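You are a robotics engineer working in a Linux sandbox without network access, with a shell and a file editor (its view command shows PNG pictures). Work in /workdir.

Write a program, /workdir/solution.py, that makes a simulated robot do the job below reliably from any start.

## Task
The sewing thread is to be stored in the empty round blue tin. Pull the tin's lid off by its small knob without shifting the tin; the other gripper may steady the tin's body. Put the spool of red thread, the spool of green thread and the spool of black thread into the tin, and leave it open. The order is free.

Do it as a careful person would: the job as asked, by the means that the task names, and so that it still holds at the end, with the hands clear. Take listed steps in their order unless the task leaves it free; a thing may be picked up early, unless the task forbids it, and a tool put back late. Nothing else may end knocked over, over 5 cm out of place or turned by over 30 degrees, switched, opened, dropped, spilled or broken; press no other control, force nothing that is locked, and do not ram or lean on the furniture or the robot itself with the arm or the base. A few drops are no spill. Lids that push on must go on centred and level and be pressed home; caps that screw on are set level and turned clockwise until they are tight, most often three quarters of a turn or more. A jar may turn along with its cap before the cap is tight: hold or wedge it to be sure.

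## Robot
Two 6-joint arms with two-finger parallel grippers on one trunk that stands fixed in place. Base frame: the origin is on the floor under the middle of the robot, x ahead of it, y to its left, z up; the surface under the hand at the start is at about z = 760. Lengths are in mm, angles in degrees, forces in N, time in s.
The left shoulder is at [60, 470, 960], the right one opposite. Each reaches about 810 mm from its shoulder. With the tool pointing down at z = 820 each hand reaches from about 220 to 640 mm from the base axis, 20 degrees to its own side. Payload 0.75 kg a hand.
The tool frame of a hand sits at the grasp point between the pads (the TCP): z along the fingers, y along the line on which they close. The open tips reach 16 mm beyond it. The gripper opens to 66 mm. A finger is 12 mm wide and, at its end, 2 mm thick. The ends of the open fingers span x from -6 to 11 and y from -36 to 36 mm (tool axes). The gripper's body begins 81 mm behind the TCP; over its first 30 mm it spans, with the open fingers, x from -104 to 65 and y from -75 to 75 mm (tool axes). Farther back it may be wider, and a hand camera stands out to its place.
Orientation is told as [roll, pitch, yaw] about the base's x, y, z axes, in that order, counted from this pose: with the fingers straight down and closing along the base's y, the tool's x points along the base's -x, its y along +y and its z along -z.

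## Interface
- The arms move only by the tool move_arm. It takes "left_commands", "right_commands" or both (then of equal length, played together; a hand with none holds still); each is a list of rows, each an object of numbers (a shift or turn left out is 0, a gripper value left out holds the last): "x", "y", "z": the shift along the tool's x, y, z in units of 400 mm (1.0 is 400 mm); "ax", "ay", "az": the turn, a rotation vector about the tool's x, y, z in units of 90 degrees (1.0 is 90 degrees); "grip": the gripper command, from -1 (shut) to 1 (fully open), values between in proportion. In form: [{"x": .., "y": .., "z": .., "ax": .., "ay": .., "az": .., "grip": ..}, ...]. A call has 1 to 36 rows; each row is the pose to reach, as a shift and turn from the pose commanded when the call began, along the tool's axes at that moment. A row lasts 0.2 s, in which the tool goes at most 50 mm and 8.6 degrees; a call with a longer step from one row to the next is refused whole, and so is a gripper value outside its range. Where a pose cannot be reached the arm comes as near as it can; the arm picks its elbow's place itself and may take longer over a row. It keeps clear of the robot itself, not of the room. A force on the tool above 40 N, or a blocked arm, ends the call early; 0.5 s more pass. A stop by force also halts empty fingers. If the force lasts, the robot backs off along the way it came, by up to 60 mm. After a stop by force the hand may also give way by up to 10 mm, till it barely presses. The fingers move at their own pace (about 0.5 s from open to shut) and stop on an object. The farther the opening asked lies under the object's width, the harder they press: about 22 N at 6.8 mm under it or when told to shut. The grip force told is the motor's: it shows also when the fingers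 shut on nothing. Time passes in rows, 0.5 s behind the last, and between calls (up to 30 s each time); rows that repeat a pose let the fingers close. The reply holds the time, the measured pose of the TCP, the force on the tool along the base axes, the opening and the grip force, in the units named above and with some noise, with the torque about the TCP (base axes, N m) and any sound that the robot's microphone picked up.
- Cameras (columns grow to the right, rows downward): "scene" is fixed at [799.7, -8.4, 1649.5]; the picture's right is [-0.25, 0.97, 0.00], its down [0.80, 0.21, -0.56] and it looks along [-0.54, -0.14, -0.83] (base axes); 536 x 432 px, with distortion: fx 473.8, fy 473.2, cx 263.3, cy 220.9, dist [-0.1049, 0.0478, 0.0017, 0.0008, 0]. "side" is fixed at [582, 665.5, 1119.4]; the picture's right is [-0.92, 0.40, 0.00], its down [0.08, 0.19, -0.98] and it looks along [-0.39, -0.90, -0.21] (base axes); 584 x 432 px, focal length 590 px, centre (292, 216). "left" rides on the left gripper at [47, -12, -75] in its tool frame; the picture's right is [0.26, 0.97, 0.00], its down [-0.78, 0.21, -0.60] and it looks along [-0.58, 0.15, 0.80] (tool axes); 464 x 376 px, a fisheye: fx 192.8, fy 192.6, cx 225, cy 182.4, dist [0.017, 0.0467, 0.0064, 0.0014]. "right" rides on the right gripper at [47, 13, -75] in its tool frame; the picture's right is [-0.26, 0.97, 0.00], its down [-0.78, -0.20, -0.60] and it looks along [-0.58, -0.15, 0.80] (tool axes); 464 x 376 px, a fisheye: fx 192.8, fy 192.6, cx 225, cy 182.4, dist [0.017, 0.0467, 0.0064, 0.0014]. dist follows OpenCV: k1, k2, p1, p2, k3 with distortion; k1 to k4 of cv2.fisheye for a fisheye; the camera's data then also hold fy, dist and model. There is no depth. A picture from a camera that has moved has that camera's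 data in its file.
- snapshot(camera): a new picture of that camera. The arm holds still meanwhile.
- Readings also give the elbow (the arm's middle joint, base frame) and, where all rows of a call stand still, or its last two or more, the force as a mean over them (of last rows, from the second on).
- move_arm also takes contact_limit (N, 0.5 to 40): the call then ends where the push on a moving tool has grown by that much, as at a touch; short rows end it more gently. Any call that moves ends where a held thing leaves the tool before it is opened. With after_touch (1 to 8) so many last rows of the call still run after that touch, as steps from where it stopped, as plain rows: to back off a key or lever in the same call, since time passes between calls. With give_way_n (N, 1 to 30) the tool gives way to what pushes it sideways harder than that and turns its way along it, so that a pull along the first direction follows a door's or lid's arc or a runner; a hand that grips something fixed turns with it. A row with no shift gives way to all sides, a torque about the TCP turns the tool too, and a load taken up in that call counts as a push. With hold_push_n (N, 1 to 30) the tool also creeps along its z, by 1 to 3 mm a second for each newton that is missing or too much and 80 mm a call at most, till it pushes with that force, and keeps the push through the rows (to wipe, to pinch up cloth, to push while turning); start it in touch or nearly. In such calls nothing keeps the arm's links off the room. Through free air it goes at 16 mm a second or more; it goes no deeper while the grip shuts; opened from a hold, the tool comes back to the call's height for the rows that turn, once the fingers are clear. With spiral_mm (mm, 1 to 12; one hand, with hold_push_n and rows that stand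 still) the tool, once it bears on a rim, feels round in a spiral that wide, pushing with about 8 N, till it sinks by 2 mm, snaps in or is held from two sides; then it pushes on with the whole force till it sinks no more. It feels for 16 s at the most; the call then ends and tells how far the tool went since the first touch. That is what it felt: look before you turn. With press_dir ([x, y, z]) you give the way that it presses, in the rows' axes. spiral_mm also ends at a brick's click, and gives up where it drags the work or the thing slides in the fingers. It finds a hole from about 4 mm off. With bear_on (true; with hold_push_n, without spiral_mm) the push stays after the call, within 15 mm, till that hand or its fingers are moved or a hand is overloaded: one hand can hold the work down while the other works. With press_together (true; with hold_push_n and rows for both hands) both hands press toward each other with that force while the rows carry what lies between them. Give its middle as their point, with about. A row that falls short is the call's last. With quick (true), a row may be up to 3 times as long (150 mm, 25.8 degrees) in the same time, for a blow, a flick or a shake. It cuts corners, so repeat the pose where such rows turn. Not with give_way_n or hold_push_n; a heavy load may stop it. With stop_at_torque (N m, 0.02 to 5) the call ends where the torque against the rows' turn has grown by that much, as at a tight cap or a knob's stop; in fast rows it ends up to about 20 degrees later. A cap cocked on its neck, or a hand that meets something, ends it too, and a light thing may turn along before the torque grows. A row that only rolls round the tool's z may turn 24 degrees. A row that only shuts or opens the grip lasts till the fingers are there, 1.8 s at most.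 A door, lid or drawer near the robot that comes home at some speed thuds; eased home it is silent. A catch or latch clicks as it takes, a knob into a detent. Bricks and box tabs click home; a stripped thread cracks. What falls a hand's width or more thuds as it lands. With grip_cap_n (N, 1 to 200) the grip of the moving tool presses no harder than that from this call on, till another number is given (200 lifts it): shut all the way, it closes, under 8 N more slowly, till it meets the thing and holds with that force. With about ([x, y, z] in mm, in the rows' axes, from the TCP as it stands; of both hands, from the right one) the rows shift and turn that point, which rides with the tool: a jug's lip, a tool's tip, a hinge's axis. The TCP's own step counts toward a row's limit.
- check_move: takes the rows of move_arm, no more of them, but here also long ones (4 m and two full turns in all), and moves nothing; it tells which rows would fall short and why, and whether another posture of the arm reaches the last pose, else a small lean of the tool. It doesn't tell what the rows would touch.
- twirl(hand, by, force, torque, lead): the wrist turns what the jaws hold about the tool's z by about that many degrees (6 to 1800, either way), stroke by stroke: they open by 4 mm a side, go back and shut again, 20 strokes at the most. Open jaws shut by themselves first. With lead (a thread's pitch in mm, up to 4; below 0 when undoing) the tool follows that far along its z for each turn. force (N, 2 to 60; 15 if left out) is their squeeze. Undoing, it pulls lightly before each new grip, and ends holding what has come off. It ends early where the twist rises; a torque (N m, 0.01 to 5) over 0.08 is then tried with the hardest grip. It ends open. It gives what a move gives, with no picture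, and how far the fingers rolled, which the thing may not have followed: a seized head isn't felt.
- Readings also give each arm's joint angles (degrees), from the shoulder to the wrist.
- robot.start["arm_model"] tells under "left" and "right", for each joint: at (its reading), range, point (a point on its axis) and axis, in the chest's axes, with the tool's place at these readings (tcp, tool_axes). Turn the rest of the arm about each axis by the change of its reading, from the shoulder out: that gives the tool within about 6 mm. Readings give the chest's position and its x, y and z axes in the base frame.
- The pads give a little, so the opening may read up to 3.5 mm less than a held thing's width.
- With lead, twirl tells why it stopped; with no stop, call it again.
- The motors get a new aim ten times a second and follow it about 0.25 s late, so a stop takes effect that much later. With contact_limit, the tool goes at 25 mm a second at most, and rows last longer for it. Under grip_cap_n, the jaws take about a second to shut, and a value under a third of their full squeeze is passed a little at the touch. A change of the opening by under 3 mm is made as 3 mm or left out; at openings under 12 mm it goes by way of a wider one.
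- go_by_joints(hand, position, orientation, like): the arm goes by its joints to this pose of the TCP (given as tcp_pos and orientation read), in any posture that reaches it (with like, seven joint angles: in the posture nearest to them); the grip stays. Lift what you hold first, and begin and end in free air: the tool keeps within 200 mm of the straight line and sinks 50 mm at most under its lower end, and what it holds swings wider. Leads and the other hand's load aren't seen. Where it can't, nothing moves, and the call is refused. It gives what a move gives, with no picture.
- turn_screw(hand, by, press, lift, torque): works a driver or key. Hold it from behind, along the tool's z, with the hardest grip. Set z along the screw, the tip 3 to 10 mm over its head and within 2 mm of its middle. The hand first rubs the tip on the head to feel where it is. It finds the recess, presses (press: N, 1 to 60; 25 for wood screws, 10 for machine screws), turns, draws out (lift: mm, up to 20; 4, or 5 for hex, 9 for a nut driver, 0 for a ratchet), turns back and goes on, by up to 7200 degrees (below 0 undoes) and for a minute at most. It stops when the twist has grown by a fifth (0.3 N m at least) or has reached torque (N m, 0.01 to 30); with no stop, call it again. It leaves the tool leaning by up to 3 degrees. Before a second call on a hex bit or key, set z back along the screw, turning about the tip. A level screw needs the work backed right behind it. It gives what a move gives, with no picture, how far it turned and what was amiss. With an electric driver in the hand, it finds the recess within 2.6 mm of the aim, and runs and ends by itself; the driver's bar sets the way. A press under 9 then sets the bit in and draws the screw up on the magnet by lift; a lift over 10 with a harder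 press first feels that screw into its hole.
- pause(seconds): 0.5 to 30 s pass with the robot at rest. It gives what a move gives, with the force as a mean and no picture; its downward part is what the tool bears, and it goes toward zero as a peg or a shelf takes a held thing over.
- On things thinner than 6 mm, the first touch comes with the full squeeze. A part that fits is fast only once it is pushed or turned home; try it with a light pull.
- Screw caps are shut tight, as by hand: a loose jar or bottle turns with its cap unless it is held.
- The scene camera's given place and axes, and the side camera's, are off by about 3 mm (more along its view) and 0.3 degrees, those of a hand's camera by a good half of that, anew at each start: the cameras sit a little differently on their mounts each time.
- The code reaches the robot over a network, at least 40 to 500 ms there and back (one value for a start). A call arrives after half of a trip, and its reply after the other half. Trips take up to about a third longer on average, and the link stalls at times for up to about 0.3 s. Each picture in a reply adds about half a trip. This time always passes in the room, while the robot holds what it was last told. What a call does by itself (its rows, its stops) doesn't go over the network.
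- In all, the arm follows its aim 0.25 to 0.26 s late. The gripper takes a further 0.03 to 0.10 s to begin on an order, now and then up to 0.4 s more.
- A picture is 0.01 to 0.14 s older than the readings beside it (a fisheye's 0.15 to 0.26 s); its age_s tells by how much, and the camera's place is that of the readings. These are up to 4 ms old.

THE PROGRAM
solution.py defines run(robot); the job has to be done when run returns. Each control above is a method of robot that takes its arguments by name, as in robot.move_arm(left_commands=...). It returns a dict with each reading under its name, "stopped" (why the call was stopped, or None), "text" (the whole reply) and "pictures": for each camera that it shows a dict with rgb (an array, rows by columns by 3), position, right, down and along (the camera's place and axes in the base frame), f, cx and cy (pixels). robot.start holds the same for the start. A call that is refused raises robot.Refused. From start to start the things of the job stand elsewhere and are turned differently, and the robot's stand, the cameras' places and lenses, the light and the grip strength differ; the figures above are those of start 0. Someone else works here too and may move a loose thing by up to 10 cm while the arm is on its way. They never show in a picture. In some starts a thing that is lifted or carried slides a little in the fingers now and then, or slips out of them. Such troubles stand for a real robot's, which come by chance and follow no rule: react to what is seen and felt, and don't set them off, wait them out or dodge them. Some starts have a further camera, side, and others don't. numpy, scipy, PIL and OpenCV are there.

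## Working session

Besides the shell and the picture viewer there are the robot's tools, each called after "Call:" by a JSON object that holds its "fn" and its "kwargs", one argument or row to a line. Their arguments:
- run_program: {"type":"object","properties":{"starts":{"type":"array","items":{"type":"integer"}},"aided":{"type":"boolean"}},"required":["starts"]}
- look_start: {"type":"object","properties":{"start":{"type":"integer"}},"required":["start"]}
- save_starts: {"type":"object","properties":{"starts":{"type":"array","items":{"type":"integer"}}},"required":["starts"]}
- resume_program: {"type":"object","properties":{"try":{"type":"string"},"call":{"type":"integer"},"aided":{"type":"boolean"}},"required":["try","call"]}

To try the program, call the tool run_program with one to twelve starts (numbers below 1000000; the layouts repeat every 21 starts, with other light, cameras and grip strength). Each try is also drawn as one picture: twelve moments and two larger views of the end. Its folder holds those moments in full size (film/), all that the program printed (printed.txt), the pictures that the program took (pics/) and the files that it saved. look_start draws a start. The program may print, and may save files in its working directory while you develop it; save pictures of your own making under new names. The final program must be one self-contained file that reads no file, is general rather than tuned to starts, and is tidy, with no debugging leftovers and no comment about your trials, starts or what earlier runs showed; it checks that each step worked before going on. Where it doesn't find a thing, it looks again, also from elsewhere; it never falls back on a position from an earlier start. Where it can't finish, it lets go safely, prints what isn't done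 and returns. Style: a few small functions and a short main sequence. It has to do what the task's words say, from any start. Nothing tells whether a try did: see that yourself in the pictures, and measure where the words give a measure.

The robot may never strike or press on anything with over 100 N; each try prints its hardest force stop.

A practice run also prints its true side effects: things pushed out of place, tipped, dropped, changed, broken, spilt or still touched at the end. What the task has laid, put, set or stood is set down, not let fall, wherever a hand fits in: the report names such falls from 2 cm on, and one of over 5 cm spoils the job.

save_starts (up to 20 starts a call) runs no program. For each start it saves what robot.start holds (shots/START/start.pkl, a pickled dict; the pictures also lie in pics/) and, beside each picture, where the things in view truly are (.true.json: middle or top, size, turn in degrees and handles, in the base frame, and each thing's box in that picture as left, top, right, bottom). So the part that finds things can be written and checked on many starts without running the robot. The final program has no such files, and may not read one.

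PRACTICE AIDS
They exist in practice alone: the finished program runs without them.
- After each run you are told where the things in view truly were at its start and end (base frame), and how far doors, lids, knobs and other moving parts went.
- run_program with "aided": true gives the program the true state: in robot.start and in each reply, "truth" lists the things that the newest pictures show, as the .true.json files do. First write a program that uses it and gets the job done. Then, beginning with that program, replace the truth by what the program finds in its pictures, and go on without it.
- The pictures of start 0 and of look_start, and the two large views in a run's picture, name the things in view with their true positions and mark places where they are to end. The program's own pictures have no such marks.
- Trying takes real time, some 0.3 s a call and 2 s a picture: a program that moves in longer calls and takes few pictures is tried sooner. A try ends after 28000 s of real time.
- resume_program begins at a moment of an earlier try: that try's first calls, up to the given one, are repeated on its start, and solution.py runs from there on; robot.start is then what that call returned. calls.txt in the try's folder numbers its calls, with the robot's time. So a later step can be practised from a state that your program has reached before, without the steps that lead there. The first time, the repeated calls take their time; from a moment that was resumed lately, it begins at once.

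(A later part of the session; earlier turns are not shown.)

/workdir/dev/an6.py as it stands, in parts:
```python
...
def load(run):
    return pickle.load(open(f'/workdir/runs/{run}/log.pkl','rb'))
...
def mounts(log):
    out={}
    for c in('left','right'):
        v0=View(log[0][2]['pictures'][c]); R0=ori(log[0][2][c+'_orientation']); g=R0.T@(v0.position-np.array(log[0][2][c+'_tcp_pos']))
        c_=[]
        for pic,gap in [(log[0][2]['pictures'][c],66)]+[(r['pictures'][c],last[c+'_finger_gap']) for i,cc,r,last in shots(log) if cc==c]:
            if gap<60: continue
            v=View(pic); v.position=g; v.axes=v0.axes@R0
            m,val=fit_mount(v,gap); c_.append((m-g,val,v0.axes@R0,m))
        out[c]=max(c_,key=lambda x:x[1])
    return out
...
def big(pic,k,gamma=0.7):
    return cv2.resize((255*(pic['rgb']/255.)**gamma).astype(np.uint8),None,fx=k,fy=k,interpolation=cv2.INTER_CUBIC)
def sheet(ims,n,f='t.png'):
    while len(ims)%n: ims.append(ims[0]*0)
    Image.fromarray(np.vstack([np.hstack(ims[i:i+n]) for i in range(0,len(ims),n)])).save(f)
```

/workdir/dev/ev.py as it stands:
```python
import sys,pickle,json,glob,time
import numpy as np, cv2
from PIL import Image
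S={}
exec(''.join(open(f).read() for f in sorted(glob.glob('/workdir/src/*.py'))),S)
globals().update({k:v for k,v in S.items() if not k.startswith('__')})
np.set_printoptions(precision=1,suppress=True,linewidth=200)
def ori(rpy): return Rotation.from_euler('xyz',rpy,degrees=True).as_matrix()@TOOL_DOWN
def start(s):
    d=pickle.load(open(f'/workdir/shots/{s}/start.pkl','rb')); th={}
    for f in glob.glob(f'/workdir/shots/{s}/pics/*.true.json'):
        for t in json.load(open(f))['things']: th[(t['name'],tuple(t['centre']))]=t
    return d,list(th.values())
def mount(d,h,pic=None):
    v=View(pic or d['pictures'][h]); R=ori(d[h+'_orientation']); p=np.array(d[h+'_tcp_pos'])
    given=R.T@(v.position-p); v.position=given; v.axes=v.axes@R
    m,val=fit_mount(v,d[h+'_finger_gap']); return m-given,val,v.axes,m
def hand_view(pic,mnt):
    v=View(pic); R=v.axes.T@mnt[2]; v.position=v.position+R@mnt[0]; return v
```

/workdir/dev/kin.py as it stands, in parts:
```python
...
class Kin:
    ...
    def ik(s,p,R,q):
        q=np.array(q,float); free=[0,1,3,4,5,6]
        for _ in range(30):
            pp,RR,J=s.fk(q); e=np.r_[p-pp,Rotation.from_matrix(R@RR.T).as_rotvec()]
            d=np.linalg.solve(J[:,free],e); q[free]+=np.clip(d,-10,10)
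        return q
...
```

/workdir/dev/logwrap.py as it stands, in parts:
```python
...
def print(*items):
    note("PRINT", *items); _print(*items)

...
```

```bash
cd /workdir && cat runs/007_start0/notes.txt; echo; cat runs/007_start8/notes.txt | cut -c1-110
```

```text
   3 tin [ 444.9 -102.7  845.     0.     0. ] 0.16
   5 align left [ 2.  -2.7 -0.9] [1.7 2.7] 0.08
   9 align right [ 6.3 -1.6 -4.2] [1.3 2.6] 0.12
  11 find red [336.8  90.1 781.6   0.   -0. ] 0.74
  11 find green [ 754.2 -460.4  772.3    0.5   -1.4] 0.03
  11 find black [ 497.1 -364.6  780.9    0.     0. ] 0.84
  13 find red [ 689.  -176.9  778.7   -0.2    0.1] 0.02
  13 find green [ 444.9 -102.7  781.5    0.     0. ] 0.00
  13 find black [512.3 220.1 774.1   1.6  -0.2] 0.41
  16 find red [ 849.6 -442.6  772.9    1.6   -0.3] 0.34
  16 find green [ 850.  -443.7  771.4    1.5   -0.7] 0.28
  16 find black [ 499.3 -365.2  780.9   -0.     0. ] 0.84
  19 find red [330.2  97.3 779.7  -0.   -0.1] 0.76
  19 find green [ 294.  -118.5  780.4    0.    -0. ] 0.49
  19 find black [ 475.9 -348.6  776.6   -0.1    0.1] 0.71
  22 spot [ 412.9 -558.7  760. ] 30.03
  24 align right [ 0.3 -4.2  2.4] [0.4 0. ] 0.17
  30 knob [ 0.3  0.4 21.6] 0.17
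  39 knob [1.2 0.1 2.3] 0.15
  79 plan green right 0 16.63
  82 spool green [11.6 -7.2  1.  -0.   0. ] 0.59
  85 spool green [ 0.5 -3.8  0.2 -0.  -0. ] 0.51
  88 spool green [-1.  -1.7 -3.7  0.  -0. ] 0.30
  88 miss [ 1.2 -0.3 78.1]
  92 spool green [-1.5  2.   3.2  0.   0. ] 0.46
  92 miss [ 1.5  1.6 29.8]
  96 spool green [ 1.2 -0.5 -0.8 -0.   0. ] 0.51
  96 miss [-0.8 -0.7  0.4]
 101 held [-0.3 -1.4  0.7 -1.   0.8] [-2.1  2.5] 0.55
 101 place [-27.5 -16.5 -59.2] 15.81
 103 align right [ 1.9  1.1 -3.3] [0.  0.5] 0.26
 103 held [-0.3  0.6  1.1  0.7 -0.5] [-1.7 -0.2] 0.45
 108 align right [-3.9  0.1  0.1] [-0.4  0.4] 0.24
 108 held [ 1.5  0.5 -2.   0.7 -1.1] [-1.6 -1. ] 0.52
 130 stored green [ 1.   3.6  1.  -0.   0. ] 0.17
 130 plan black right 3 15.56
 133 spool black [-4.7  4.5  0.4 -0.  -0.1] 0.57
 136 spool black [ 1.1 -0.2  0.1 -0.  -0. ] 0.60
 140 spool black [ 1.4 -1.7  2.2  0.  -0. ] 0.45
 140 miss [ 2.1 -2.  67.3]
 144 spool black [ 0.8 -1.3 -0.1 -0.   0. ] 0.52
 144 miss [ 1.6 -0.8 32.3]
 152 spool black [ 1.4 -0.6  0.3 -0.   0. ] 0.59
 152 miss [-0.4 -0.7  0.6]
 157 held [-1.   1.2  0.2  0.1 -0.2] [-0.6 -1.6] 0.60
 157 place [ 27.5 -11.  -59.6] 16.34
 159 align right [-0.5  4.2  0.3] [ 1.1 -0.3] 0.19
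 159 held [-0.   1.4  0.   0.3 -0.4] [-0.4 -1.3] 0.60
 164 align right [ 0.5 -4.6  0.7] [ 0.3 -0. ] 0.16
 164 held [ 1.2 -0.2 -1.1 -0.1  0.1] [ 0.5 -2.1] 0.67
 185 stored green [ 6.7 -0.9 -9.7 -1.  -1. ] 0.01
 185 stored black [-22.7 -11.1  -8.1  -1.6  -0.2] 0.18
 185 plan red right 24 14.82
 188 spool red [11.3 -8.7 -0.3 -0.1  0.1] 0.62
 192 spool red [-1.4 -0.2 -1.8  0.  -0. ] 0.64
 196 spool red [-0.9 -0.9  1.4  0.  -0. ] 0.58
 196 miss [28.9 -1.1 63.2]
 203 spool red [-1.5  2.3 -1.  -0.  -0. ] 0.62
 203 miss [10.9  3.2 29.1]
 210 spool red [-1.6 -0.8  1.6 -0.  -0. ] 0.61
 210 miss [ 0.6  1.9 -2.5]
 213 spool red [-0.6 -0.3 -0.   0.  -0. ] 0.60
 213 miss [ 0.9 -0.2 -0. ]
 218 held [-0.5  0.8 -0.2 -0.  -0. ] [-5.1 -4.3] 0.79
 218 place [ 27.5  44.  -59.3] 16.76
 220 align right [ 8.9  0.9 -1.4] [0.8 1.9] 0.17
 220 held [ 0.2 -0.6 -0.9  0.   0.1] [-3.3 -1.1] 0.74
 226 align right [-4.2 -1.1 -1. ] [ 0.2 -0.7] 0.12
 226 held [ 0.7  0.7 -0.6  0.   0. ] [-3.2  2.3] 0.70
 257 stored green [14.4  3.8 -0.9  0.9 -1.4] 0.00
 257 stored black [ 4.1  5.3  0.  -0.1 -0.1] 0.45
 257 stored red [ 4.7  4.3  0.7  0.  -0. ] 0.42

   3 tin [551.    2.8 845.    0.    0. ] 0.10
   6 align left [ 3.8 -5.7  0.5] [-1.3 -1.3] 0.13
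   9 align right [ 0.4 -0.4 -1.2] [ 1.  -0.2] 0.08
  11 find red [519.5 213.8 781.1   0.1  -0. ] 0.94
  11 find green [ 470.3 -193.4  781.     0.1    0.1] 0.85
  11 find black [ 513.9 -142.1  778.2    0.1    0.1] 0.35
  13 find red [522.  217.3 780.6  -0.   -0. ] 0.36
  13 find green [551.    2.8 781.5   0.    0. ] -0.00
  13 find black [633.6 329.2 774.9  -1.6   0.1] 0.47
  16 find red [ 966.8 -403.4  773.2    1.5   -0.4] 0.27
  16 find green [ 962.5 -398.   773.1    1.4   -0.7] 0.13
  16 find black [ 658.7 -326.9  775.3   -1.6   -0.2] 0.43
  19 find red [ 857.2 -370.5  770.9   -1.4   -0.6] 0.34
  19 find green [ 477.7 -191.8  779.8   -0.     0.1] 0.91
  19 find black [ 523.9 -137.6  779.    -0.     0. ] 1.00
  21 spot [539.  426.8 760. ] 27.06
  23 align left [-1.8 -3.1  1.6] [-0.6  0.2] 0.11
  27 knob [14.4  1.9 16.8] 0.09
  36 knob [ 5.5 -0.7 -1.4] 0.10
  44 knob [-0.8 -0.2 -3.3] 0.09
  47 knob [-1.1  0.8  1. ] 0.10
  55 knob [-2.6 -0.6 -0.6] 0.10
  63 knob [-1.  -0.7 -1.4] 0.09
 105 plan green right 27 6.59
 110 spool green [-7.6  0.8 -1.3 -0.  -0.1] 0.52
 113 spool green [ 1.2 -0.4 -0.5 -0.   0. ] 0.58
 117 spool green [-1.4  0.2  2.1 -0.   0. ] 0.50
 117 miss [31.1  1.8 60.1]
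 121 spool green [ 0.  -0.4  1.2 -0.  -0. ] 0.54
 121 miss [12.6 -0.8 26.2]
 124 spool green [ 0.9  0.  -1.1 -0.  -0. ] 0.57
 124 miss [ 1.1 -0.7  1.6]
 129 held [-0.1  1.2 -2.7 -0.  -0. ] [-4.3 -3.5] 0.57
 129 place [-16.5 -11.  -59.5] 7.59
 131 align right [ 1.4 -1.4 -3.6] [ 0.3 -0.2] 0.18
 131 held [-1.2  0.3  6.   0.  -0.1] [ 0.2 -0.2] 0.46
 142 align right [-0.  -0.7  2.6] [0.7 0.4] 0.17
 142 held [ 0.4 -0.5 -2.2 -0.   0. ] [-0.7 -0.9] 0.56
 169 stored green [-0.3 -0.7 -0.1 -0.1  0. ] 0.67
 169 plan red left 39 7.02
 173 spool red [-7.4  4.8 -4.2 -0.1  0. ] 0.86
 175 spool red [-1.5  1.8  0.7 -0.   0. ] 0.85
 179 spool red [ 0.9 -3.3 -1.4  0.   0. ] 0.82
 179 miss [41.6  1.1 57. ]
 183 spool red [ 1.4 -0.   1.5 -0.   0. ] 0.78
 183 miss [19.8  0.4 23.3]
 187 spool red [ 10.3 -14.9 -13.9  -1.1  -1.6] 0.35
 187 PRINT the red spool is not where it was
 189 plan black right 39 -2.40
 194 spool black [-14.1   5.5  -0.7   0.1  -0.1] 0.63
 199 spool black [-0.4 -1.1 -0.3 -0.   0. ] 0.69
 203 spool black [-15.    2.5  -6.7   0.3  -0.5] 0.02
 203 wider black [ 41.7 -41.2   1.1  -0.    0. ] 0.65
 203 PRINT the black spool is not where it was
 205 plan black right 39 -1.69
 209 spool black [12.  -5.6 -0.2  0.  -0. ] 0.72
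 213 spool black [ 2.6  2.1  0.   0.  -0. ] 0.67
 217 spool black [-0.6  0.4  0.6 -0.   0. ] 0.68
 217 miss [43.8  0.1 53.6]
 221 spool black [ 0.8 -0.1  1.1 -0.  -0. ] 0.66
 221 miss [19.  -1.3 23.6]
 224 spool black [-0.1 -1.1  1.4 -0.  -0. ] 0.60
 224 miss [-0.4  0.  -0.8]
 229 held [-0.7  1.6 -2.4 -0.   0.1] [-6.1 -8.4] 0.63
 229 place [ 22. -33. -59.] -3.56
 231 align right [9.1 5.3 1.3] [ 0.5 -0.2] 0.14
 231 held [-0.2 -2.   3.1  0.  -0. ] [-3.4  0.1] 0.56
 237 align right [-3.2 -3.2  1.9] [-0.9 -1.5] 0.10
 237 held [-1.8 -0.7  4.   0.   0. ] [1.7 2.6] 0.50
 259 stored green [ 0.   0.  -0.2 -0.   0. ] 0.00
 259 stored black [-6.1 -2.  -0.4 -0.1 -0. ] 0.76
 259 plan red left 30 -17.05
 263 spool red [ 3.8 14.9 17.2  1.   1.4] 0.79
 263 PRINT the red spool is not where it was
 265 plan red left 39 6.48
 269 spool red [-17.    3.6  -3.6   0.1   0.1] 0.83
 273 spool red [-3.1  0.4 -2.5 -0.   0. ] 0.82
 277 spool red [ 4.9 -3.5  0.2 -0.  -0. ] 0.82
 277 miss [41.2  4.1 57. ]
 281 spool red [ 0.9 -0.6  2.8 -0.   0. ] 0.78
 281 miss [18.1  0.8 23.1]
 286 spool red [-5.3  7.9 -9.   0.9 -1.2] 0.28
 286 PRINT the red spool is not where it was
 288 plan red left 18 -8.25
 292 spool red [ 8.9 -5.3 10.1 -0.9  1.1] 0.75
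 292 PRINT the red spool is not where it was
 294 plan red left 39 7.71
 298 spool red [-5.9  1.  -3.4  0.   0. ] 0.85
 301 spool red [-1.1 -1.3  0.8 -0.   0. ] 0.86
 305 spool red [ 2.9 -1.2 -0.1 -0.   0. ] 0.81
 305 miss [43.4  2.1 56. ]
 309 spool red [ 1.2 -0.7  1.3 -0.   0. ] 0.78
 309 miss [18.9 -0.5 24.3]
 313 spool red [ 8.6 -5.5 -7.9 -0.9 -1.7] 0.32
 313 PRINT the red spool is not where it was
```

```bash
cd /workdir/dev && cat > pics.py <<'E'
from an6 import *
# pics.py k ncols run:idx,idx ...
k=float(sys.argv[1]); ims=[]
for a in sys.argv[3:]:
    run,idx=a.split(':'); log=load(run)
    for i in idx.split(','):
        pic=list(log[int(i)][2]['pictures'].values())[0]; im=big(pic,k,0.8); im=cv2.resize(im,(int(464*k),int(376*k)))
        cv2.putText(im,f'{run} {i}',(5,int(365*k)),0,0.6,(255,255,0),1); ims.append(im)
sheet(ims,int(sys.argv[2]))
E
cat > tl.py <<'E'
from an6 import *
# tl.py run [from to]: timeline of true moves, or all calls in a range
log=load(sys.argv[1]); rng=range(int(sys.argv[2]),int(sys.argv[3])+1) if len(sys.argv)>2 else None
prev={}
def things(r):
    out={}
    for t in r.get('truth',[]):
        if t['name']=='trimmings tin': out['tin']=t['centre']+[t['tilt']]
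        if t['name']=='lid' and t['size'][0]>150: out['lid']=t['centre']+[t['tilt']]
    return out
for i,(n,kw,r) in enumerate(log):
    th=things(r); ch={k:v for k,v in th.items() if prev.get(k)!=v}; prev.update(th)
    if (rng and i in rng) or (not rng and 'tin' in ch):
        if n=='move_arm':
            c=list(kw)[0].split('_')[0]; w=kw[c+'_commands'][-1]
            print(i,c[0],len(kw[c+'_commands']),np.array([w.get(k,0)*400 for k in 'xyz']),np.array(r[c+'_tcp_pos']),np.array(r[c+'_orientation']),'F',np.array(r[c+'_ft_force']).round().astype(int),'gap',r[c+'_finger_gap'],r['stopped'] or '',*[f'{k} {np.array(v).astype(int)}' for k,v in ch.items()])
        else: print(i,n,kw.get('camera',''),*[f'{k} {np.array(v).astype(int)}' for k,v in ch.items()])
E
python3 tl.py 007_start0; python3 tl.py 007_start8; python3 tl.py 007_start0 39 78; python3 pics.py 1.3 3 007_start8:63,183,187,169,259 007_start0:130,185,257,226
```

```text
0 start  tin [ 450 -100  802    0] lid [ 450 -100  848    0]
40 r 2 [0 0 0] [ 455.5 -102.2  875.3] [-0.3  2.7 43.6] F [-15 -15   0] gap 20.1  tin [449 -99 802   0] lid [449 -99 849   0]
231 r 3 [ 1.5  2.2 11.8] [488.4 -53.9 809.4] [  1.  -12.3  58.5] F [-6 -7  8] gap 26.7  tin [450 -97 802   0]
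236 r 3 [4.9 3.7 7.9] [490.1 -54.4 808.3] [  0.8 -12.9  58.1] F [10  8 19] gap 26.4  tin [451 -96 802   0]
0 start  tin [550   0 802   0] lid [550   0 848   0]
64 l 2 [0 0 0] [539.8   1.3 867.1] [  2.5 -36.6 -44.8] F [ 4 -5 -1] gap 20.0  tin [550   1 802   0] lid [550   1 848   0]
67 l 3 [ 3.5 -0.2  1. ] [540.6   1.1 872.3] [  2.5 -36.7 -44.7] F [ 23 -22  -4] gap 20.0  tin [551   0 802   0] lid [551   0 853   0]
68 l 3 [ 0.9 -1.  -2.9] [538.2   2.4 872.9] [  2.7 -36.1 -44.8] F [ 11 -10  -8] gap 20.0  tin [549   1 802   0] lid [549   2 853   0]
69 l 3 [-12.9   3.4  -4.6] [540.7  -0.8 878.5] [  2.3 -37.3 -44.7] F [-2  2 -8] gap 20.0  tin [551  -1 802   0] lid [551  -2 859   1]
153 r 3 [16.9 -1.3 24.1] [538.5 -14.4 809. ] [  1.4 -23.1  43.2] F [10  9  7] gap 26.5  tin [552  -1 802   0]
244 r 3 [-0.3 -1.3  2.7] [575.5 -32.4 808. ] [  2.3 -31.8  12.6] F [-14 -13   7] gap 26.0  tin [553   0 802   0]
248 r 3 [-11.7   2.7 -12.3] [575.5 -33.1 809.2] [  2.4 -31.4  13. ] F [-4 -5 -7] gap 40.8  tin [552  -1 802   0]
249 r 3 [ 1.9 -0.3 -5.4] [574.2 -36.2 812.2] [  2.  -31.4  12.6] F [24 23 -6] gap 40.8  tin [552  -2 802   0]
250 r 3 [-13.8   3.3 -10.7] [575.3 -31.7 825. ] [  2.9 -31.5  12.4] F [ 8 10 -7] gap 40.8  tin [552  -3 802   0]
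39 snapshot right
40 r 2 [0 0 0] [ 455.5 -102.2  875.3] [-0.3  2.7 43.6] F [-15 -15   0] gap 20.1  tin [449 -99 802   0] lid [449 -99 849   0]
41 r 3 [ -1.3  -0.  -20.1] [ 455.  -102.4  877.4] [-0.2  2.9 43.6] F [-3 -3 -7] gap 20.1  lid [449 -99 851   0]
42 r 3 [-0.3  0.8 -3. ] [ 455.3 -102.4  878.2] [-0.2  2.9 43.6] F [-2 -1 -9] gap 20.1  lid [449 -99 852   0]
43 r 3 [-0.1 -0.  -3. ] [ 455.3 -102.3  878.7] [-0.9  2.9 43.6] F [  1   2 -10] gap 20.1  lid [ 449 -100  853    1]
44 r 3 [-0.  -1.1 -3. ] [ 455.3 -102.2  883. ] [-0.1  2.6 44.2] F [10 11 -6] gap 20.1  lid [450 -99 857   0]
45 r 3 [-0.   0.8 -3. ] [ 455.5 -102.5  885.6] [-0.1  2.7 43.6] F [ 0  0 -9] gap 20.1  lid [450 -99 860   0]
46 r 3 [-0.1  0.2 -3. ] [ 456.8 -102.8  889.8] [-0.5  2.4 43.1] F [ 2  1 -8] gap 20.1  lid [ 451 -100  864    0]
47 r 3 [ 2.3  2.9 14. ] [ 454.9 -101.3  894.1] [-0.1  2.6 43.6] F [-14 -14  -4] gap 20.1  lid [449 -98 868   0]
48 r 3 [ -0.5  -4.8 -20.1] [ 456.  -102.5  897.3] [-0.5  2.8 44.1] F [ 5  5 -7] gap 20.1  lid [450 -99 871   0]
49 r 3 [ 0.3  1.9 -3. ] [ 454.7 -101.7  899.2] [-0.1  2.9 43.2] F [-1  0 -9] gap 20.1  lid [449 -99 873   0]
50 r 3 [-0.1 -2.3 -3. ] [ 455.5 -102.8  901.5] [-0.3  2.8 43.7] F [17 16 -2] gap 20.1  lid [ 449 -100  875    0]
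51 r 3 [-0.3  2.8 -3. ] [ 455.7 -102.5  903. ] [-0.3  2.7 43.7] F [ 6  4 -8] gap 20.1  lid [450 -99 877   0]
52 r 3 [ 0.1  0.3 -2.3] [ 455.6 -102.7  906.7] [-0.6  2.6 43.2] F [-1  0 -9] gap 20.1  lid [450 -99 881   0]
53 r 3 [  0.9  -0.9 -23.6] [ 454.8 -102.1  928.4] [-0.2  2.7 43.9] F [ 1  1 -9] gap 20.1  lid [449 -99 902   0]
54 snapshot scene lid [449 -99 903   0]
55 r 17 [ 341.1 -307.1   20.6] [ 422.2 -555.1  931.5] [ 0.4  0.9 44. ] F [-13   3  -2] gap 20.1  lid [ 421 -560  904    2]
56 r 3 [ 1.5  0.7 19. ] [ 422.9 -559.   916.1] [ 0.2  2.9 43.3] F [ 1 -1  5] gap 20.1  lid [ 421 -565  889    2]
57 r 3 [-1.6  0.2 11.9] [ 423.4 -558.4  903.9] [ 0.   3.1 43.4] F [ 1 -1  5] gap 20.1  lid [ 421 -564  876    2]
58 r 3 [-0.5 -0.  12. ] [ 423.2 -557.7  892.4] [-0.2  2.6 43.5] F [1 1 6] gap 20.1  lid [ 421 -563  865    2]
59 r 3 [ 0.6 -1.2 11.9] [ 423.7 -558.5  880.4] [-0.5  2.6 43.6] F [2 0 5] gap 20.1  lid [ 422 -564  853    3]
60 r 3 [-2.   1.4 11.9] [ 423.1 -558.3  868.4] [-0.4  2.6 43.4] F [ 1 -1  5] gap 20.1  lid [ 421 -564  841    3]
61 r 3 [-0.9 -0.1 11.9] [ 423.6 -558.2  856.2] [-0.2  2.9 43.8] F [ 1 -1  5] gap 20.1  lid [ 422 -564  829    3]
62 r 3 [-0.1 -0.  12. ] [ 424.6 -557.9  844.4] [-0.4  2.4 43.7] F [ 1 -1  6] gap 20.1  lid [ 423 -563  817    3]
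63 r 3 [ 0.1  0.9 11.9] [ 422.5 -558.3  832.7] [-0.4  2.8 43.6] F [ 1 -1  5] gap 20.1  lid [ 421 -564  805    3]
64 r 3 [-0.9 -0.7 12. ] [ 424.1 -558.2  820.5] [-0.3  2.7 43.5] F [1 0 5] gap 20.1  lid [ 422 -564  793    3]
65 r 3 [ 1.2 -0.2  2.2] [ 422.2 -558.9  817. ] [ 0.   2.8 44. ] F [-3  0  3] gap 20.1  lid [ 420 -564  789    2]
66 r 3 [-2.9  0.4  2.3] [ 423.2 -557.   815.3] [-0.2  3.  43.3] F [-2  0  5] gap 20.1  lid [ 421 -563  788    3]
67 r 3 [ 1.  -1.3  2.6] [ 424.3 -557.5  812.6] [-0.2  2.6 43.5] F [0 2 6] gap 20.1  lid [ 422 -563  785    3]
68 r 3 [ 1.8 -0.5  2.5] [ 424.  -559.3  810.6] [-0.6  2.3 43.9] F [1 1 4] gap 20.1  lid [ 422 -565  783    3]
69 r 3 [-4.4 -2.3 -1.4] [ 424.6 -559.2  808.9] [-0.7  2.8 43.3] F [-12   1   0] gap 20.1  lid [ 423 -565  781    3]
70 r 3 [3.1 5.5 6.3] [ 423.8 -557.7  806.5] [-0.1  2.7 43.6] F [2 0 5] gap 20.1  lid [ 422 -563  779    1]
71 r 3 [ 1.3 -0.7  2.5] [ 423.1 -558.1  804.1] [-0.2  2.6 43.5] F [ 6 -1 10] gap 20.1  lid [ 421 -563  777    0]
72 r 3 [-1.7  0.5  2.4] [ 423.3 -558.2  804.1] [-0.5  2.9 43.6] F [-1 -1 13] gap 20.1 
73 r 3 [-3.6 -6.4 -1.2] [ 427.1 -558.3  803.7] [-0.7  2.3 44. ] F [-10   2   6] gap 20.1  lid [ 425 -563  777    0]
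74 r 3 [ -1.   -2.4 -12.5] [ 427.6 -558.5  803.5] [-0.5  2.1 44.2] F [ 1  1 -6] gap 20.1  lid [ 425 -564  777    0]
75 r 2 [0 0 0] [ 427.6 -559.1  803.8] [-0.6  2.2 43.7] F [ 0 -1 -7] gap 65.8 
76 r 3 [  0.3  -0.1 -10. ] [ 424.5 -558.6  808.9] [ 0.   2.6 43.6] F [  0   0 -10] gap 65.8 
77 r 3 [ -2.8  -1.5 -10.2] [ 428.3 -558.5  819.8] [-0.8  2.  44. ] F [ 1 -1 -9] gap 65.8 
78 r 3 [  2.7  -0.9 -10. ] [ 427.  -558.9  829.6] [-0.6  2.2 43.7] F [ -1   1 -10] gap 65.8 
```

View /workdir/dev/t.png

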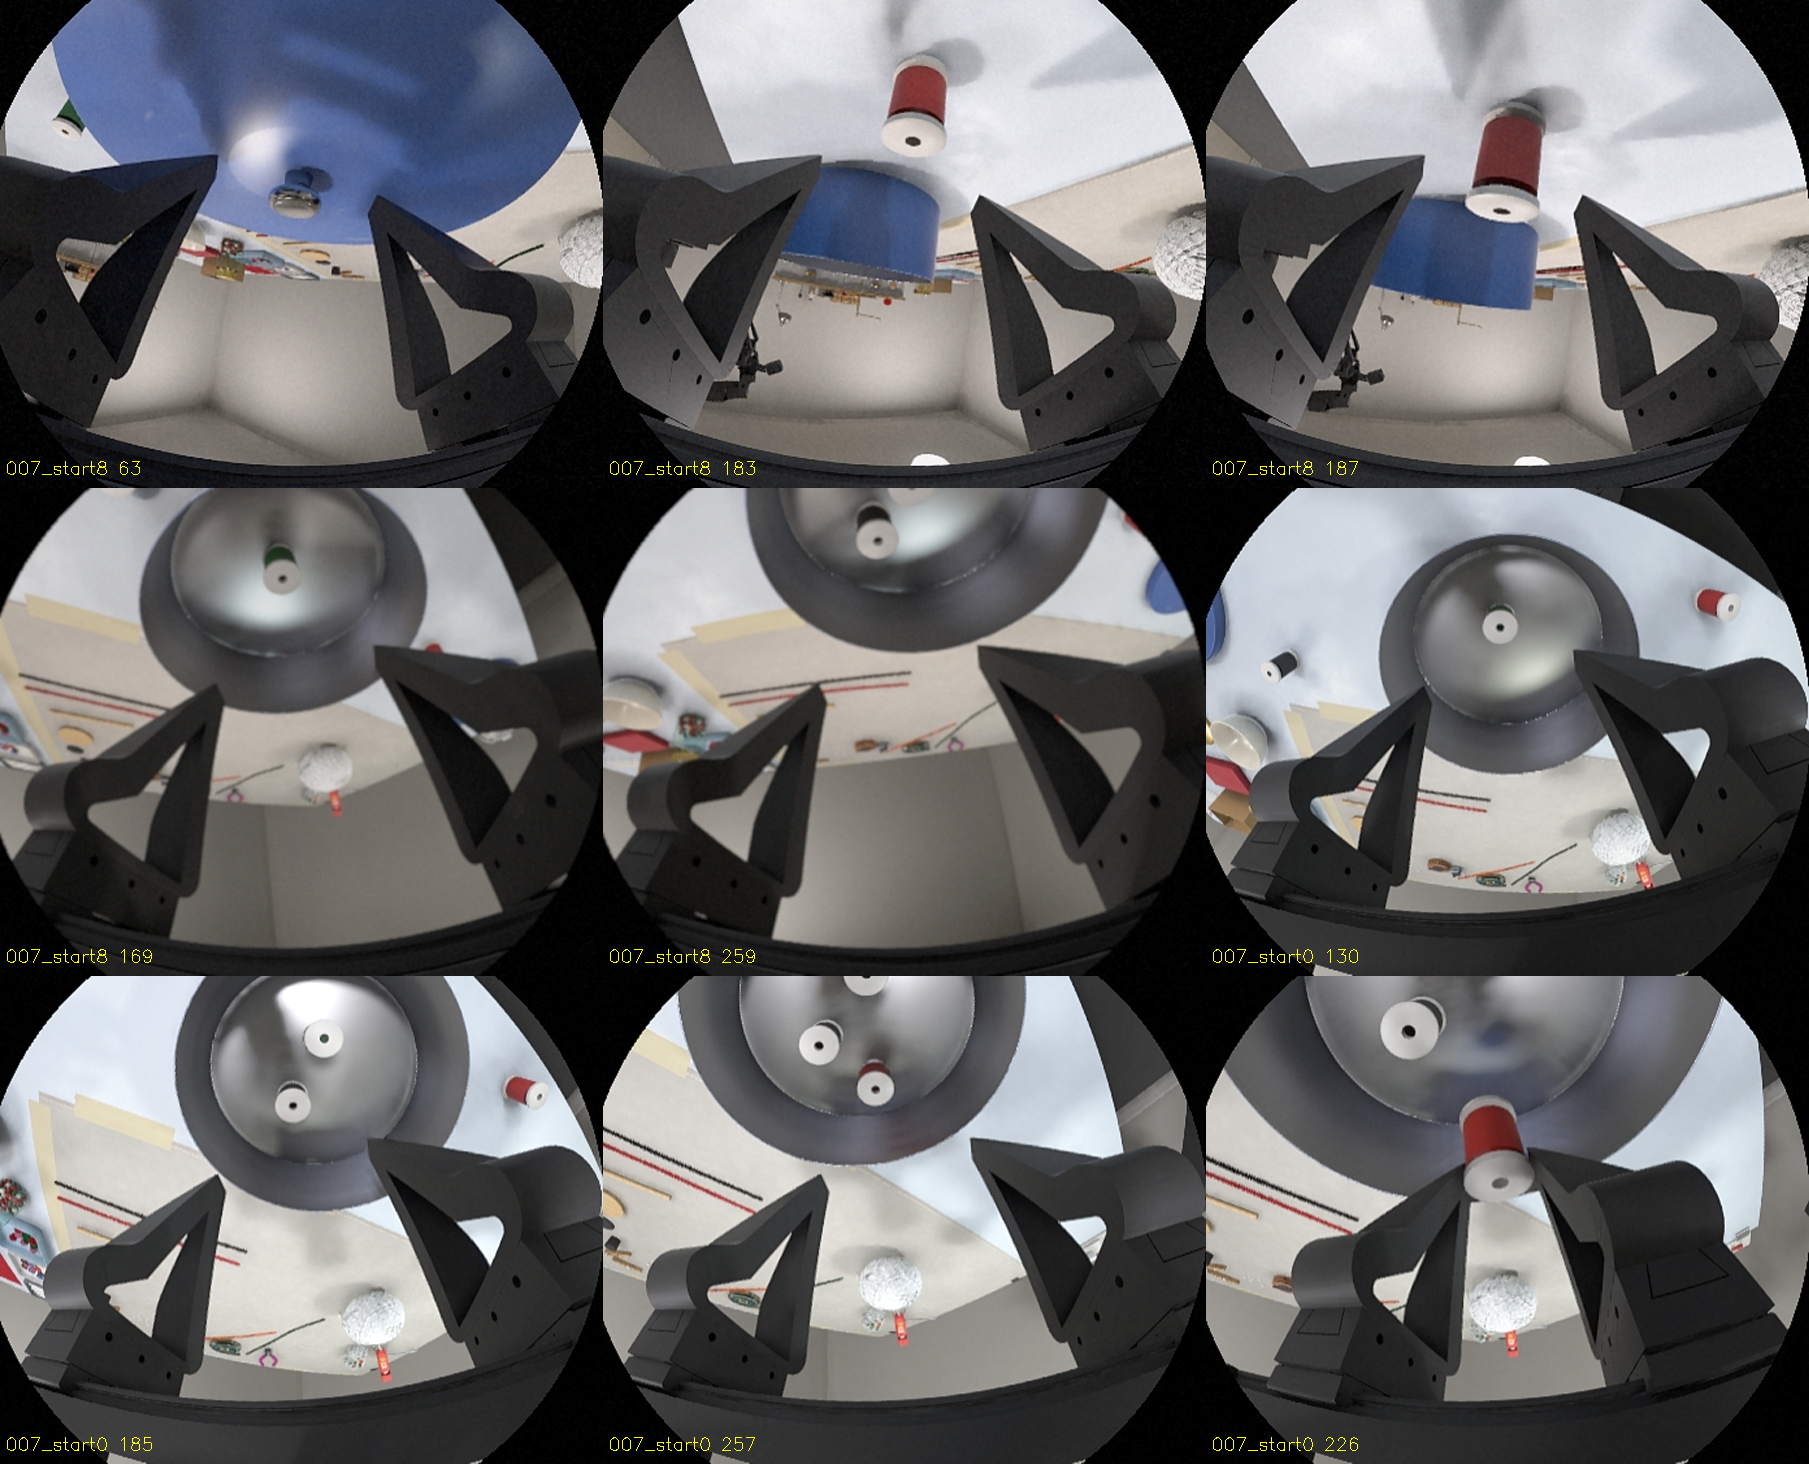

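```bash
cd /workdir/dev && python3 tl.py 007_start0 226 245 | cut -c1-125; python3 tl.py 007_start8 131 160 | cut -c1-125; cat > slack.py <<'E'
from kin import *
for run in sys.argv[1:]:
    log=load(run); st=log[0][2]
    K={c:Kin(st,c) for c in('left','right')}
    aim={c:(np.array(st[c+'_tcp_pos']),ori(st[c+'_orientation'])) for c in K}; prev={c:np.array(st[c+'_joint angles']) for c in K}; D={c:[] for c in K}
    for i,(n,kw,r) in enumerate(log):
        if n!='move_arm': continue
        c=list(kw)[0].split('_')[0]; w=kw[c+'_commands'][-1]; p,R=aim[c]
        sh=R@np.array([w.get(k,0) for k in 'xyz'])*400; rv=np.array([w.get(k,0) for k in('ax','ay','az')])*90
        aim[c]=p,R=p+sh,R@Rotation.from_rotvec(rv,degrees=True).as_matrix()
        if r['stopped']: aim[c]=np.array(r[c+'_tcp_pos']),ori(r[c+'_orientation'])
        q=np.array(r[c+'_joint angles']); qm=K[c].ik(np.array(r[c+'_tcp_pos']),ori(r[c+'_orientation']),q); qc=K[c].ik(p,R,q)
        D[c].append(np.r_[q-prev[c],qc-qm]); prev[c]=q
    for c in K:
        A=np.array(D[c]); out=[]
        for j in(0,1,3,4,5,6):
            # lead difference between consecutive opposite moves
            idx=np.where(abs(A[:,j])>0.25)[0]; d=[abs(A[a,7+j]-A[b,7+j]) for a,b in zip(idx,idx[1:]) if A[a,j]*A[b,j]<0 and abs(A[b,j])<4 and abs(A[a,j])<8]
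            out.append(f'j{j}: '+(str(np.percentile(d,[10,50,90]).round(2).tolist())+f'n{len(d)}' if d else '-'))
        print(run,c,*out)
E
python3 slack.py 007_start0 007_start8
```

```text
226 snapshot right
227 r 3 [ 3.8 -0.9 -2.2] [488.1 -55.8 850.3] [  1.  -11.4  58.2] F [18 17 -2] gap 26.7 
228 r 3 [ 9.   0.4 29.5] [488.9 -54.6 838.7] [  0.8 -12.9  58.8] F [5 5 4] gap 26.7 
229 r 3 [-1.1  0.2  8.7] [489.5 -55.1 831.1] [  0.9 -12.7  58.1] F [-13 -12   4] gap 26.7 
230 r 3 [ 6.9  1.4 14.7] [489.4 -56.1 818.9] [  0.5 -12.3  58.5] F [3 2 5] gap 26.7 
231 r 3 [ 1.5  2.2 11.8] [488.4 -53.9 809.4] [  1.  -12.3  58.5] F [-6 -7  8] gap 26.7  tin [450 -97 802   0]
232 r 3 [ 2.6 -4.6  3.9] [489.8 -52.5 809.2] [  1.  -13.   58.7] F [ 7  6 12] gap 26.7 
233 r 3 [5.5 0.2 3.4] [490. -53. 809.] [  1.  -12.9  58. ] F [ 5  7 11] gap 26.4 
234 r 3 [ 3.1 -0.   3.3] [489.6 -54.3 808.5] [  0.7 -12.7  58.3] F [ 2  3 14] gap 26.4 
235 r 3 [-4.7  0.1 -1.4] [489.7 -54.6 808.5] [  0.8 -12.4  58.8] F [-16 -13  11] gap 26.4 
236 r 3 [4.9 3.7 7.9] [490.1 -54.4 808.3] [  0.8 -12.9  58.1] F [10  8 19] gap 26.4  tin [451 -96 802   0]
237 r 3 [-2.2  0.2 -1.5] [490.3 -54.1 808.3] [  0.8 -13.   58.1] F [-13 -12  15] gap 26.4 
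238 r 3 [ 2.6 -0.3  2.8] [490.4 -54.1 808.3] [  0.8 -12.5  58.7] F [-6 -6 17] gap 26.4 
239 r 3 [ -2.4   0.5 -10.8] [489.3 -56.1 807.1] [  0.5 -12.5  58.6] F [16 13 12] gap 26.4 
240 r 3 [ 4.2  2.7 15.4] [489.4 -55.1 807.1] [  0.9 -12.4  58.2] F [-6 -8 20] gap 26.4 
241 r 3 [4.8 1.2 6.9] [486.2 -54.8 795.8] [  1.5 -11.9  58.5] F [ 1  0 17] gap 22.9 
242 r 3 [ -6.6  -0.2 -17.8] [484.4 -56.5 795.5] [  1.6 -11.1  58.6] F [8 7 7] gap 22.8 
243 r 2 [0 0 0] [480.5 -59.2 790.4] [  1.8 -10.2  58.7] F [1 0 4] gap 42.8 
244 r 3 [ -7.1  -2.1 -14.5] [481.5 -59.6 794.2] [ 1.6 -9.7 58.7] F [-4 -5 -1] gap 42.8 
245 r 3 [ 4.6  1.3 -5.5] [475.8 -62.2 788.6] [ 2.5 -8.8 58.5] F [16 15 -6] gap 42.8 
131 snapshot right
132 r 3 [ 0.2 -6.2 15.3] [532.5 -18.3 915.5] [  1.  -23.8  43.8] F [-8 -8  2] gap 26.5 
133 r 3 [12.1 -0.4 18.2] [531.3 -19.3 895.7] [  1.9 -22.8  43.1] F [-6 -6  2] gap 26.5 
134 r 3 [-4.9  1.1 11.2] [537.2 -17.  883.4] [  1.2 -23.6  43. ] F [-18 -18   0] gap 26.5 
135 r 3 [10.2  3.2 15.5] [534.6 -14.  869.4] [  0.9 -23.1  44. ] F [-2 -1  4] gap 26.5 
136 r 3 [-11.7  -4.3 -20.2] [534.8 -15.2 868.1] [  1.5 -22.9  43.1] F [16 17 -2] gap 26.5 
137 r 3 [-8.4 -1.7 -7.6] [538.2 -15.8 870.6] [  1.  -23.5  43.8] F [-2 -2 -6] gap 26.5 
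138 r 3 [8.4 6.2 3.1] [534.1 -16.1 868.5] [  1.7 -22.6  43.1] F [12 10 -5] gap 26.5 
139 r 3 [-11.3  -1.5  -7. ] [538.5 -12.9 873.5] [  1.  -24.3  43.6] F [21 19 -3] gap 26.5 
140 r 3 [11.7 -1.4  4.6] [533.6 -15.4 869.4] [  1.8 -22.9  43. ] F [22 22 -2] gap 26.5 
141 r 3 [ 1.7 -3.  11.9] [537.1 -15.8 875.1] [  0.8 -23.4  43.9] F [-18 -17  -3] gap 26.5 
142 snapshot right
143 r 3 [ 9.6  2.4 15.2] [536.2 -15.  870.4] [  1.8 -23.2  42.6] F [5 4 6] gap 26.5 
144 r 3 [-1.   1.5  6.4] [538.2 -13.4 859.4] [  1.4 -22.9  43.5] F [-25 -24   0] gap 26.5 
145 r 3 [12.2 -0.  14.9] [535.6 -15.6 845.6] [  1.2 -22.2  43.7] F [1 0 5] gap 26.5 
146 r 3 [ 2.6 -1.9 11.8] [536.  -13.7 833.4] [  1.8 -22.5  42.9] F [5 5 6] gap 26.5 
147 r 3 [ 4.1 -2.6 11.2] [536.1 -14.7 819.4] [  1.5 -22.1  43.5] F [-7 -6  4] gap 26.5 
148 r 3 [ 1.9 -0.4  7.7] [539.6 -14.3 813. ] [  1.2 -23.1  43.4] F [0 0 5] gap 26.5 
149 r 3 [4.2 5.9 0.7] [535.7 -15.  809.2] [  1.6 -22.2  43.1] F [-13 -13   2] gap 26.5 
150 r 3 [-8.7 -1.2 -6. ] [538.7 -12.5 815.2] [  1.3 -22.8  43.6] F [-24 -23   1] gap 26.5 
151 r 3 [ -4.3  -1.7 -10.7] [536.7 -13.8 809.2] [  1.5 -22.7  43.4] F [24 24 -1] gap 26.5 
152 r 3 [-5.3 -1.4 -6.5] [535.9 -14.4 811.7] [  1.6 -22.2  43.3] F [11  9 -4] gap 26.5 
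153 r 3 [16.9 -1.3 24.1] [538.5 -14.4 809. ] [  1.4 -23.1  43.2] F [10  9  7] gap 26.5  tin [552  -1 802   0]
154 r 3 [-2.7  5.3 -2.2] [537.5 -13.9 809.2] [  1.5 -22.6  43.5] F [-23 -23   2] gap 26.5 
155 r 3 [ 5.8 -1.2  6.4] [537.5 -13.5 809. ] [  1.3 -22.7  43.6] F [10  9  9] gap 26.5 
156 r 3 [-16.5   0.5 -22.4] [537.2 -13.1 812. ] [  1.2 -22.4  43.2] F [-1 -1 -2] gap 26.5 
157 r 2 [0 0 0] [537.8 -12.9 811.8] [  1.1 -22.7  43.2] F [20 17  0] gap 40.6 
158 r 3 [-3.9  0.1 -9.2] [535.9 -14.4 811.6] [  1.1 -21.9  43.2] F [-2 -4 -7] gap 40.6 
159 r 3 [-6.  -3.  -8.4] [536.7 -14.2 816.4] [  1.3 -22.   43.7] F [-2 -1 -8] gap 40.6 
160 r 3 [-5.4  3.2 -8.6] [539.6 -12.4 829.7] [  1.  -23.3  43. ] F [23 20 -5] gap 40.6 
007_start0 left j0: - j1: - j3: - j4: [0.21, 0.86, 0.93]n3 j5: [0.02, 0.02, 0.02]n1 j6: [0.39, 0.66, 0.93]n2
007_start0 right j0: [0.14, 0.23, 0.35]n6 j1: [0.85, 2.33, 2.71]n16 j3: [0.15, 0.57, 0.83]n51 j4: [0.1, 0.22, 0.47]n83 j5: [0.15, 0.41, 0.86]n40 j6: [0.04, 0.3, 0.55]n90
007_start8 left j0: [0.31, 0.31, 0.31]n1 j1: [1.51, 2.09, 2.44]n11 j3: [0.4, 0.75, 1.13]n56 j4: [0.03, 0.27, 0.65]n36 j5: [0.11, 0.37, 0.62]n36 j6: [0.09, 0.32, 0.61]n47
007_start8 right j0: [0.29, 0.36, 0.45]n3 j1: [2.25, 2.36, 2.65]n10 j3: [0.2, 0.67, 0.93]n46 j4: [0.05, 0.2, 0.63]n45 j5: [0.11, 0.33, 0.64]n21 j6: [0.08, 0.3, 0.61]n39
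```

```bash
cd /workdir/dev && cat > held.py <<'E'
from an6 import *
log=load(sys.argv[1]); last=log[0][2]; c='right'
for i,(n,kw,r) in enumerate(log):
    if n=='move_arm': last=r; c=list(kw)[0].split('_')[0]
    if int(sys.argv[2])<=i<=int(sys.argv[3]):
        p=np.array(last[c+'_tcp_pos']); sp=min((t for t in r['truth'] if t['name']=='thread spool'),key=lambda t:np.linalg.norm(t['centre']-p))
        print(i,n[:4],p,'spool',sp['centre'],sp['tilt'],'spool-tcp',sp['centre']-p,last[c+'_finger_gap'])
E
python3 held.py 007_start0 212 232; python3 held.py 007_start0 96 123 | awk 'NR%2==1'
```

```text
212 move [343.   85.6 802.4] spool [339.0, 92.0, 781.0] 0 spool-tcp [ -4.    6.4 -21.4] 66.0
213 snap [343.   85.6 802.4] spool [339.0, 92.0, 781.0] 0 spool-tcp [ -4.    6.4 -21.4] 66.0
214 move [342.8  85.5 802.7] spool [338.0, 92.0, 782.0] 0 spool-tcp [ -4.8   6.5 -20.7] 26.7
215 move [343.9  85.5 818.7] spool [339.0, 92.0, 798.0] 0 spool-tcp [ -4.9   6.5 -20.7] 26.7
216 move [344.1  87.3 830.9] spool [340.0, 94.0, 810.0] 1 spool-tcp [ -4.1   6.7 -20.9] 26.7
217 move [343.3  86.1 919. ] spool [338.0, 93.0, 898.0] 0 spool-tcp [ -5.3   6.9 -21. ] 26.7
218 snap [343.3  86.1 919. ] spool [338.0, 93.0, 898.0] 0 spool-tcp [ -5.3   6.9 -21. ] 26.7
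219 move [480.3 -56.6 932.1] spool [477.0, -54.0, 910.0] 6 spool-tcp [ -3.3   2.6 -22.1] 26.7
220 snap [480.3 -56.6 932.1] spool [477.0, -54.0, 910.0] 6 spool-tcp [ -3.3   2.6 -22.1] 26.7
221 move [493.  -55.5 918.5] spool [489.0, -54.0, 896.0] 8 spool-tcp [ -4.    1.5 -22.5] 26.7
222 move [490.8 -53.7 899.7] spool [486.0, -52.0, 877.0] 9 spool-tcp [ -4.8   1.7 -22.7] 26.7
223 move [491.5 -53.3 885.8] spool [487.0, -51.0, 863.0] 8 spool-tcp [ -4.5   2.3 -22.8] 26.7
224 move [492.3 -54.8 872.5] spool [489.0, -53.0, 850.0] 8 spool-tcp [ -3.3   1.8 -22.5] 26.7
225 move [492.6 -52.3 867.1] spool [488.0, -51.0, 844.0] 8 spool-tcp [ -4.6   1.3 -23.1] 26.7
226 snap [492.6 -52.3 867.1] spool [488.0, -51.0, 844.0] 8 spool-tcp [ -4.6   1.3 -23.1] 26.7
227 move [488.1 -55.8 850.3] spool [484.0, -54.0, 828.0] 9 spool-tcp [ -4.1   1.8 -22.3] 26.7
228 move [488.9 -54.6 838.7] spool [486.0, -53.0, 816.0] 7 spool-tcp [ -2.9   1.6 -22.7] 26.7
229 move [489.5 -55.1 831.1] spool [486.0, -53.0, 809.0] 8 spool-tcp [ -3.5   2.1 -22.1] 26.7
230 move [489.4 -56.1 818.9] spool [486.0, -54.0, 796.0] 8 spool-tcp [ -3.4   2.1 -22.9] 26.7
231 move [488.4 -53.9 809.4] spool [485.0, -52.0, 787.0] 8 spool-tcp [ -3.4   1.9 -22.4] 26.7
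232 move [489.8 -52.5 809.2] spool [486.0, -51.0, 787.0] 9 spool-tcp [ -3.8   1.5 -22.2] 26.7
96 snap [ 313.9 -129.   804.9] spool [308.0, -123.0, 781.0] 0 spool-tcp [ -5.9   6.  -23.9] 65.8
98 move [ 314.5 -128.2  818.2] spool [309.0, -122.0, 796.0] 0 spool-tcp [ -5.5   6.2 -22.2] 25.1
100 move [ 314.1 -131.9  927.4] spool [308.0, -125.0, 905.0] 0 spool-tcp [ -6.1   6.9 -22.4] 25.1
102 move [ 423.2 -120.   929.6] spool [419.0, -115.0, 907.0] 1 spool-tcp [ -4.2   5.  -22.6] 25.1
104 move [ 428.6 -117.7  915.4] spool [424.0, -113.0, 893.0] 0 spool-tcp [ -4.6   4.7 -22.4] 25.1
106 move [ 427.6 -118.1  884. ] spool [423.0, -113.0, 861.0] 1 spool-tcp [ -4.6   5.1 -23. ] 25.1
108 snap [ 426.8 -117.7  871.8] spool [422.0, -113.0, 849.0] 0 spool-tcp [ -4.8   4.7 -22.8] 25.1
110 move [ 424.1 -116.9  848. ] spool [420.0, -112.0, 825.0] 1 spool-tcp [ -4.1   4.9 -23. ] 25.1
112 move [ 425.6 -118.2  824.1] spool [421.0, -113.0, 802.0] 1 spool-tcp [ -4.6   5.2 -22.1] 25.1
114 move [ 426.4 -114.8  810.1] spool [422.0, -110.0, 787.0] 1 spool-tcp [ -4.4   4.8 -23.1] 25.1
116 move [ 426.2 -117.8  808.1] spool [422.0, -113.0, 786.0] 1 spool-tcp [ -4.2   4.8 -22.1] 25.1
118 move [ 425.9 -117.   807.5] spool [422.0, -112.0, 786.0] 1 spool-tcp [ -3.9   5.  -21.5] 25.1
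120 move [ 424.2 -118.1  809.8] spool [422.0, -112.0, 785.0] 0 spool-tcp [ -2.2   6.1 -24.8] 41.1
122 move [ 425.6 -117.8  828.5] spool [422.0, -112.0, 785.0] 0 spool-tcp [ -3.6   5.8 -43.5] 41.1
```

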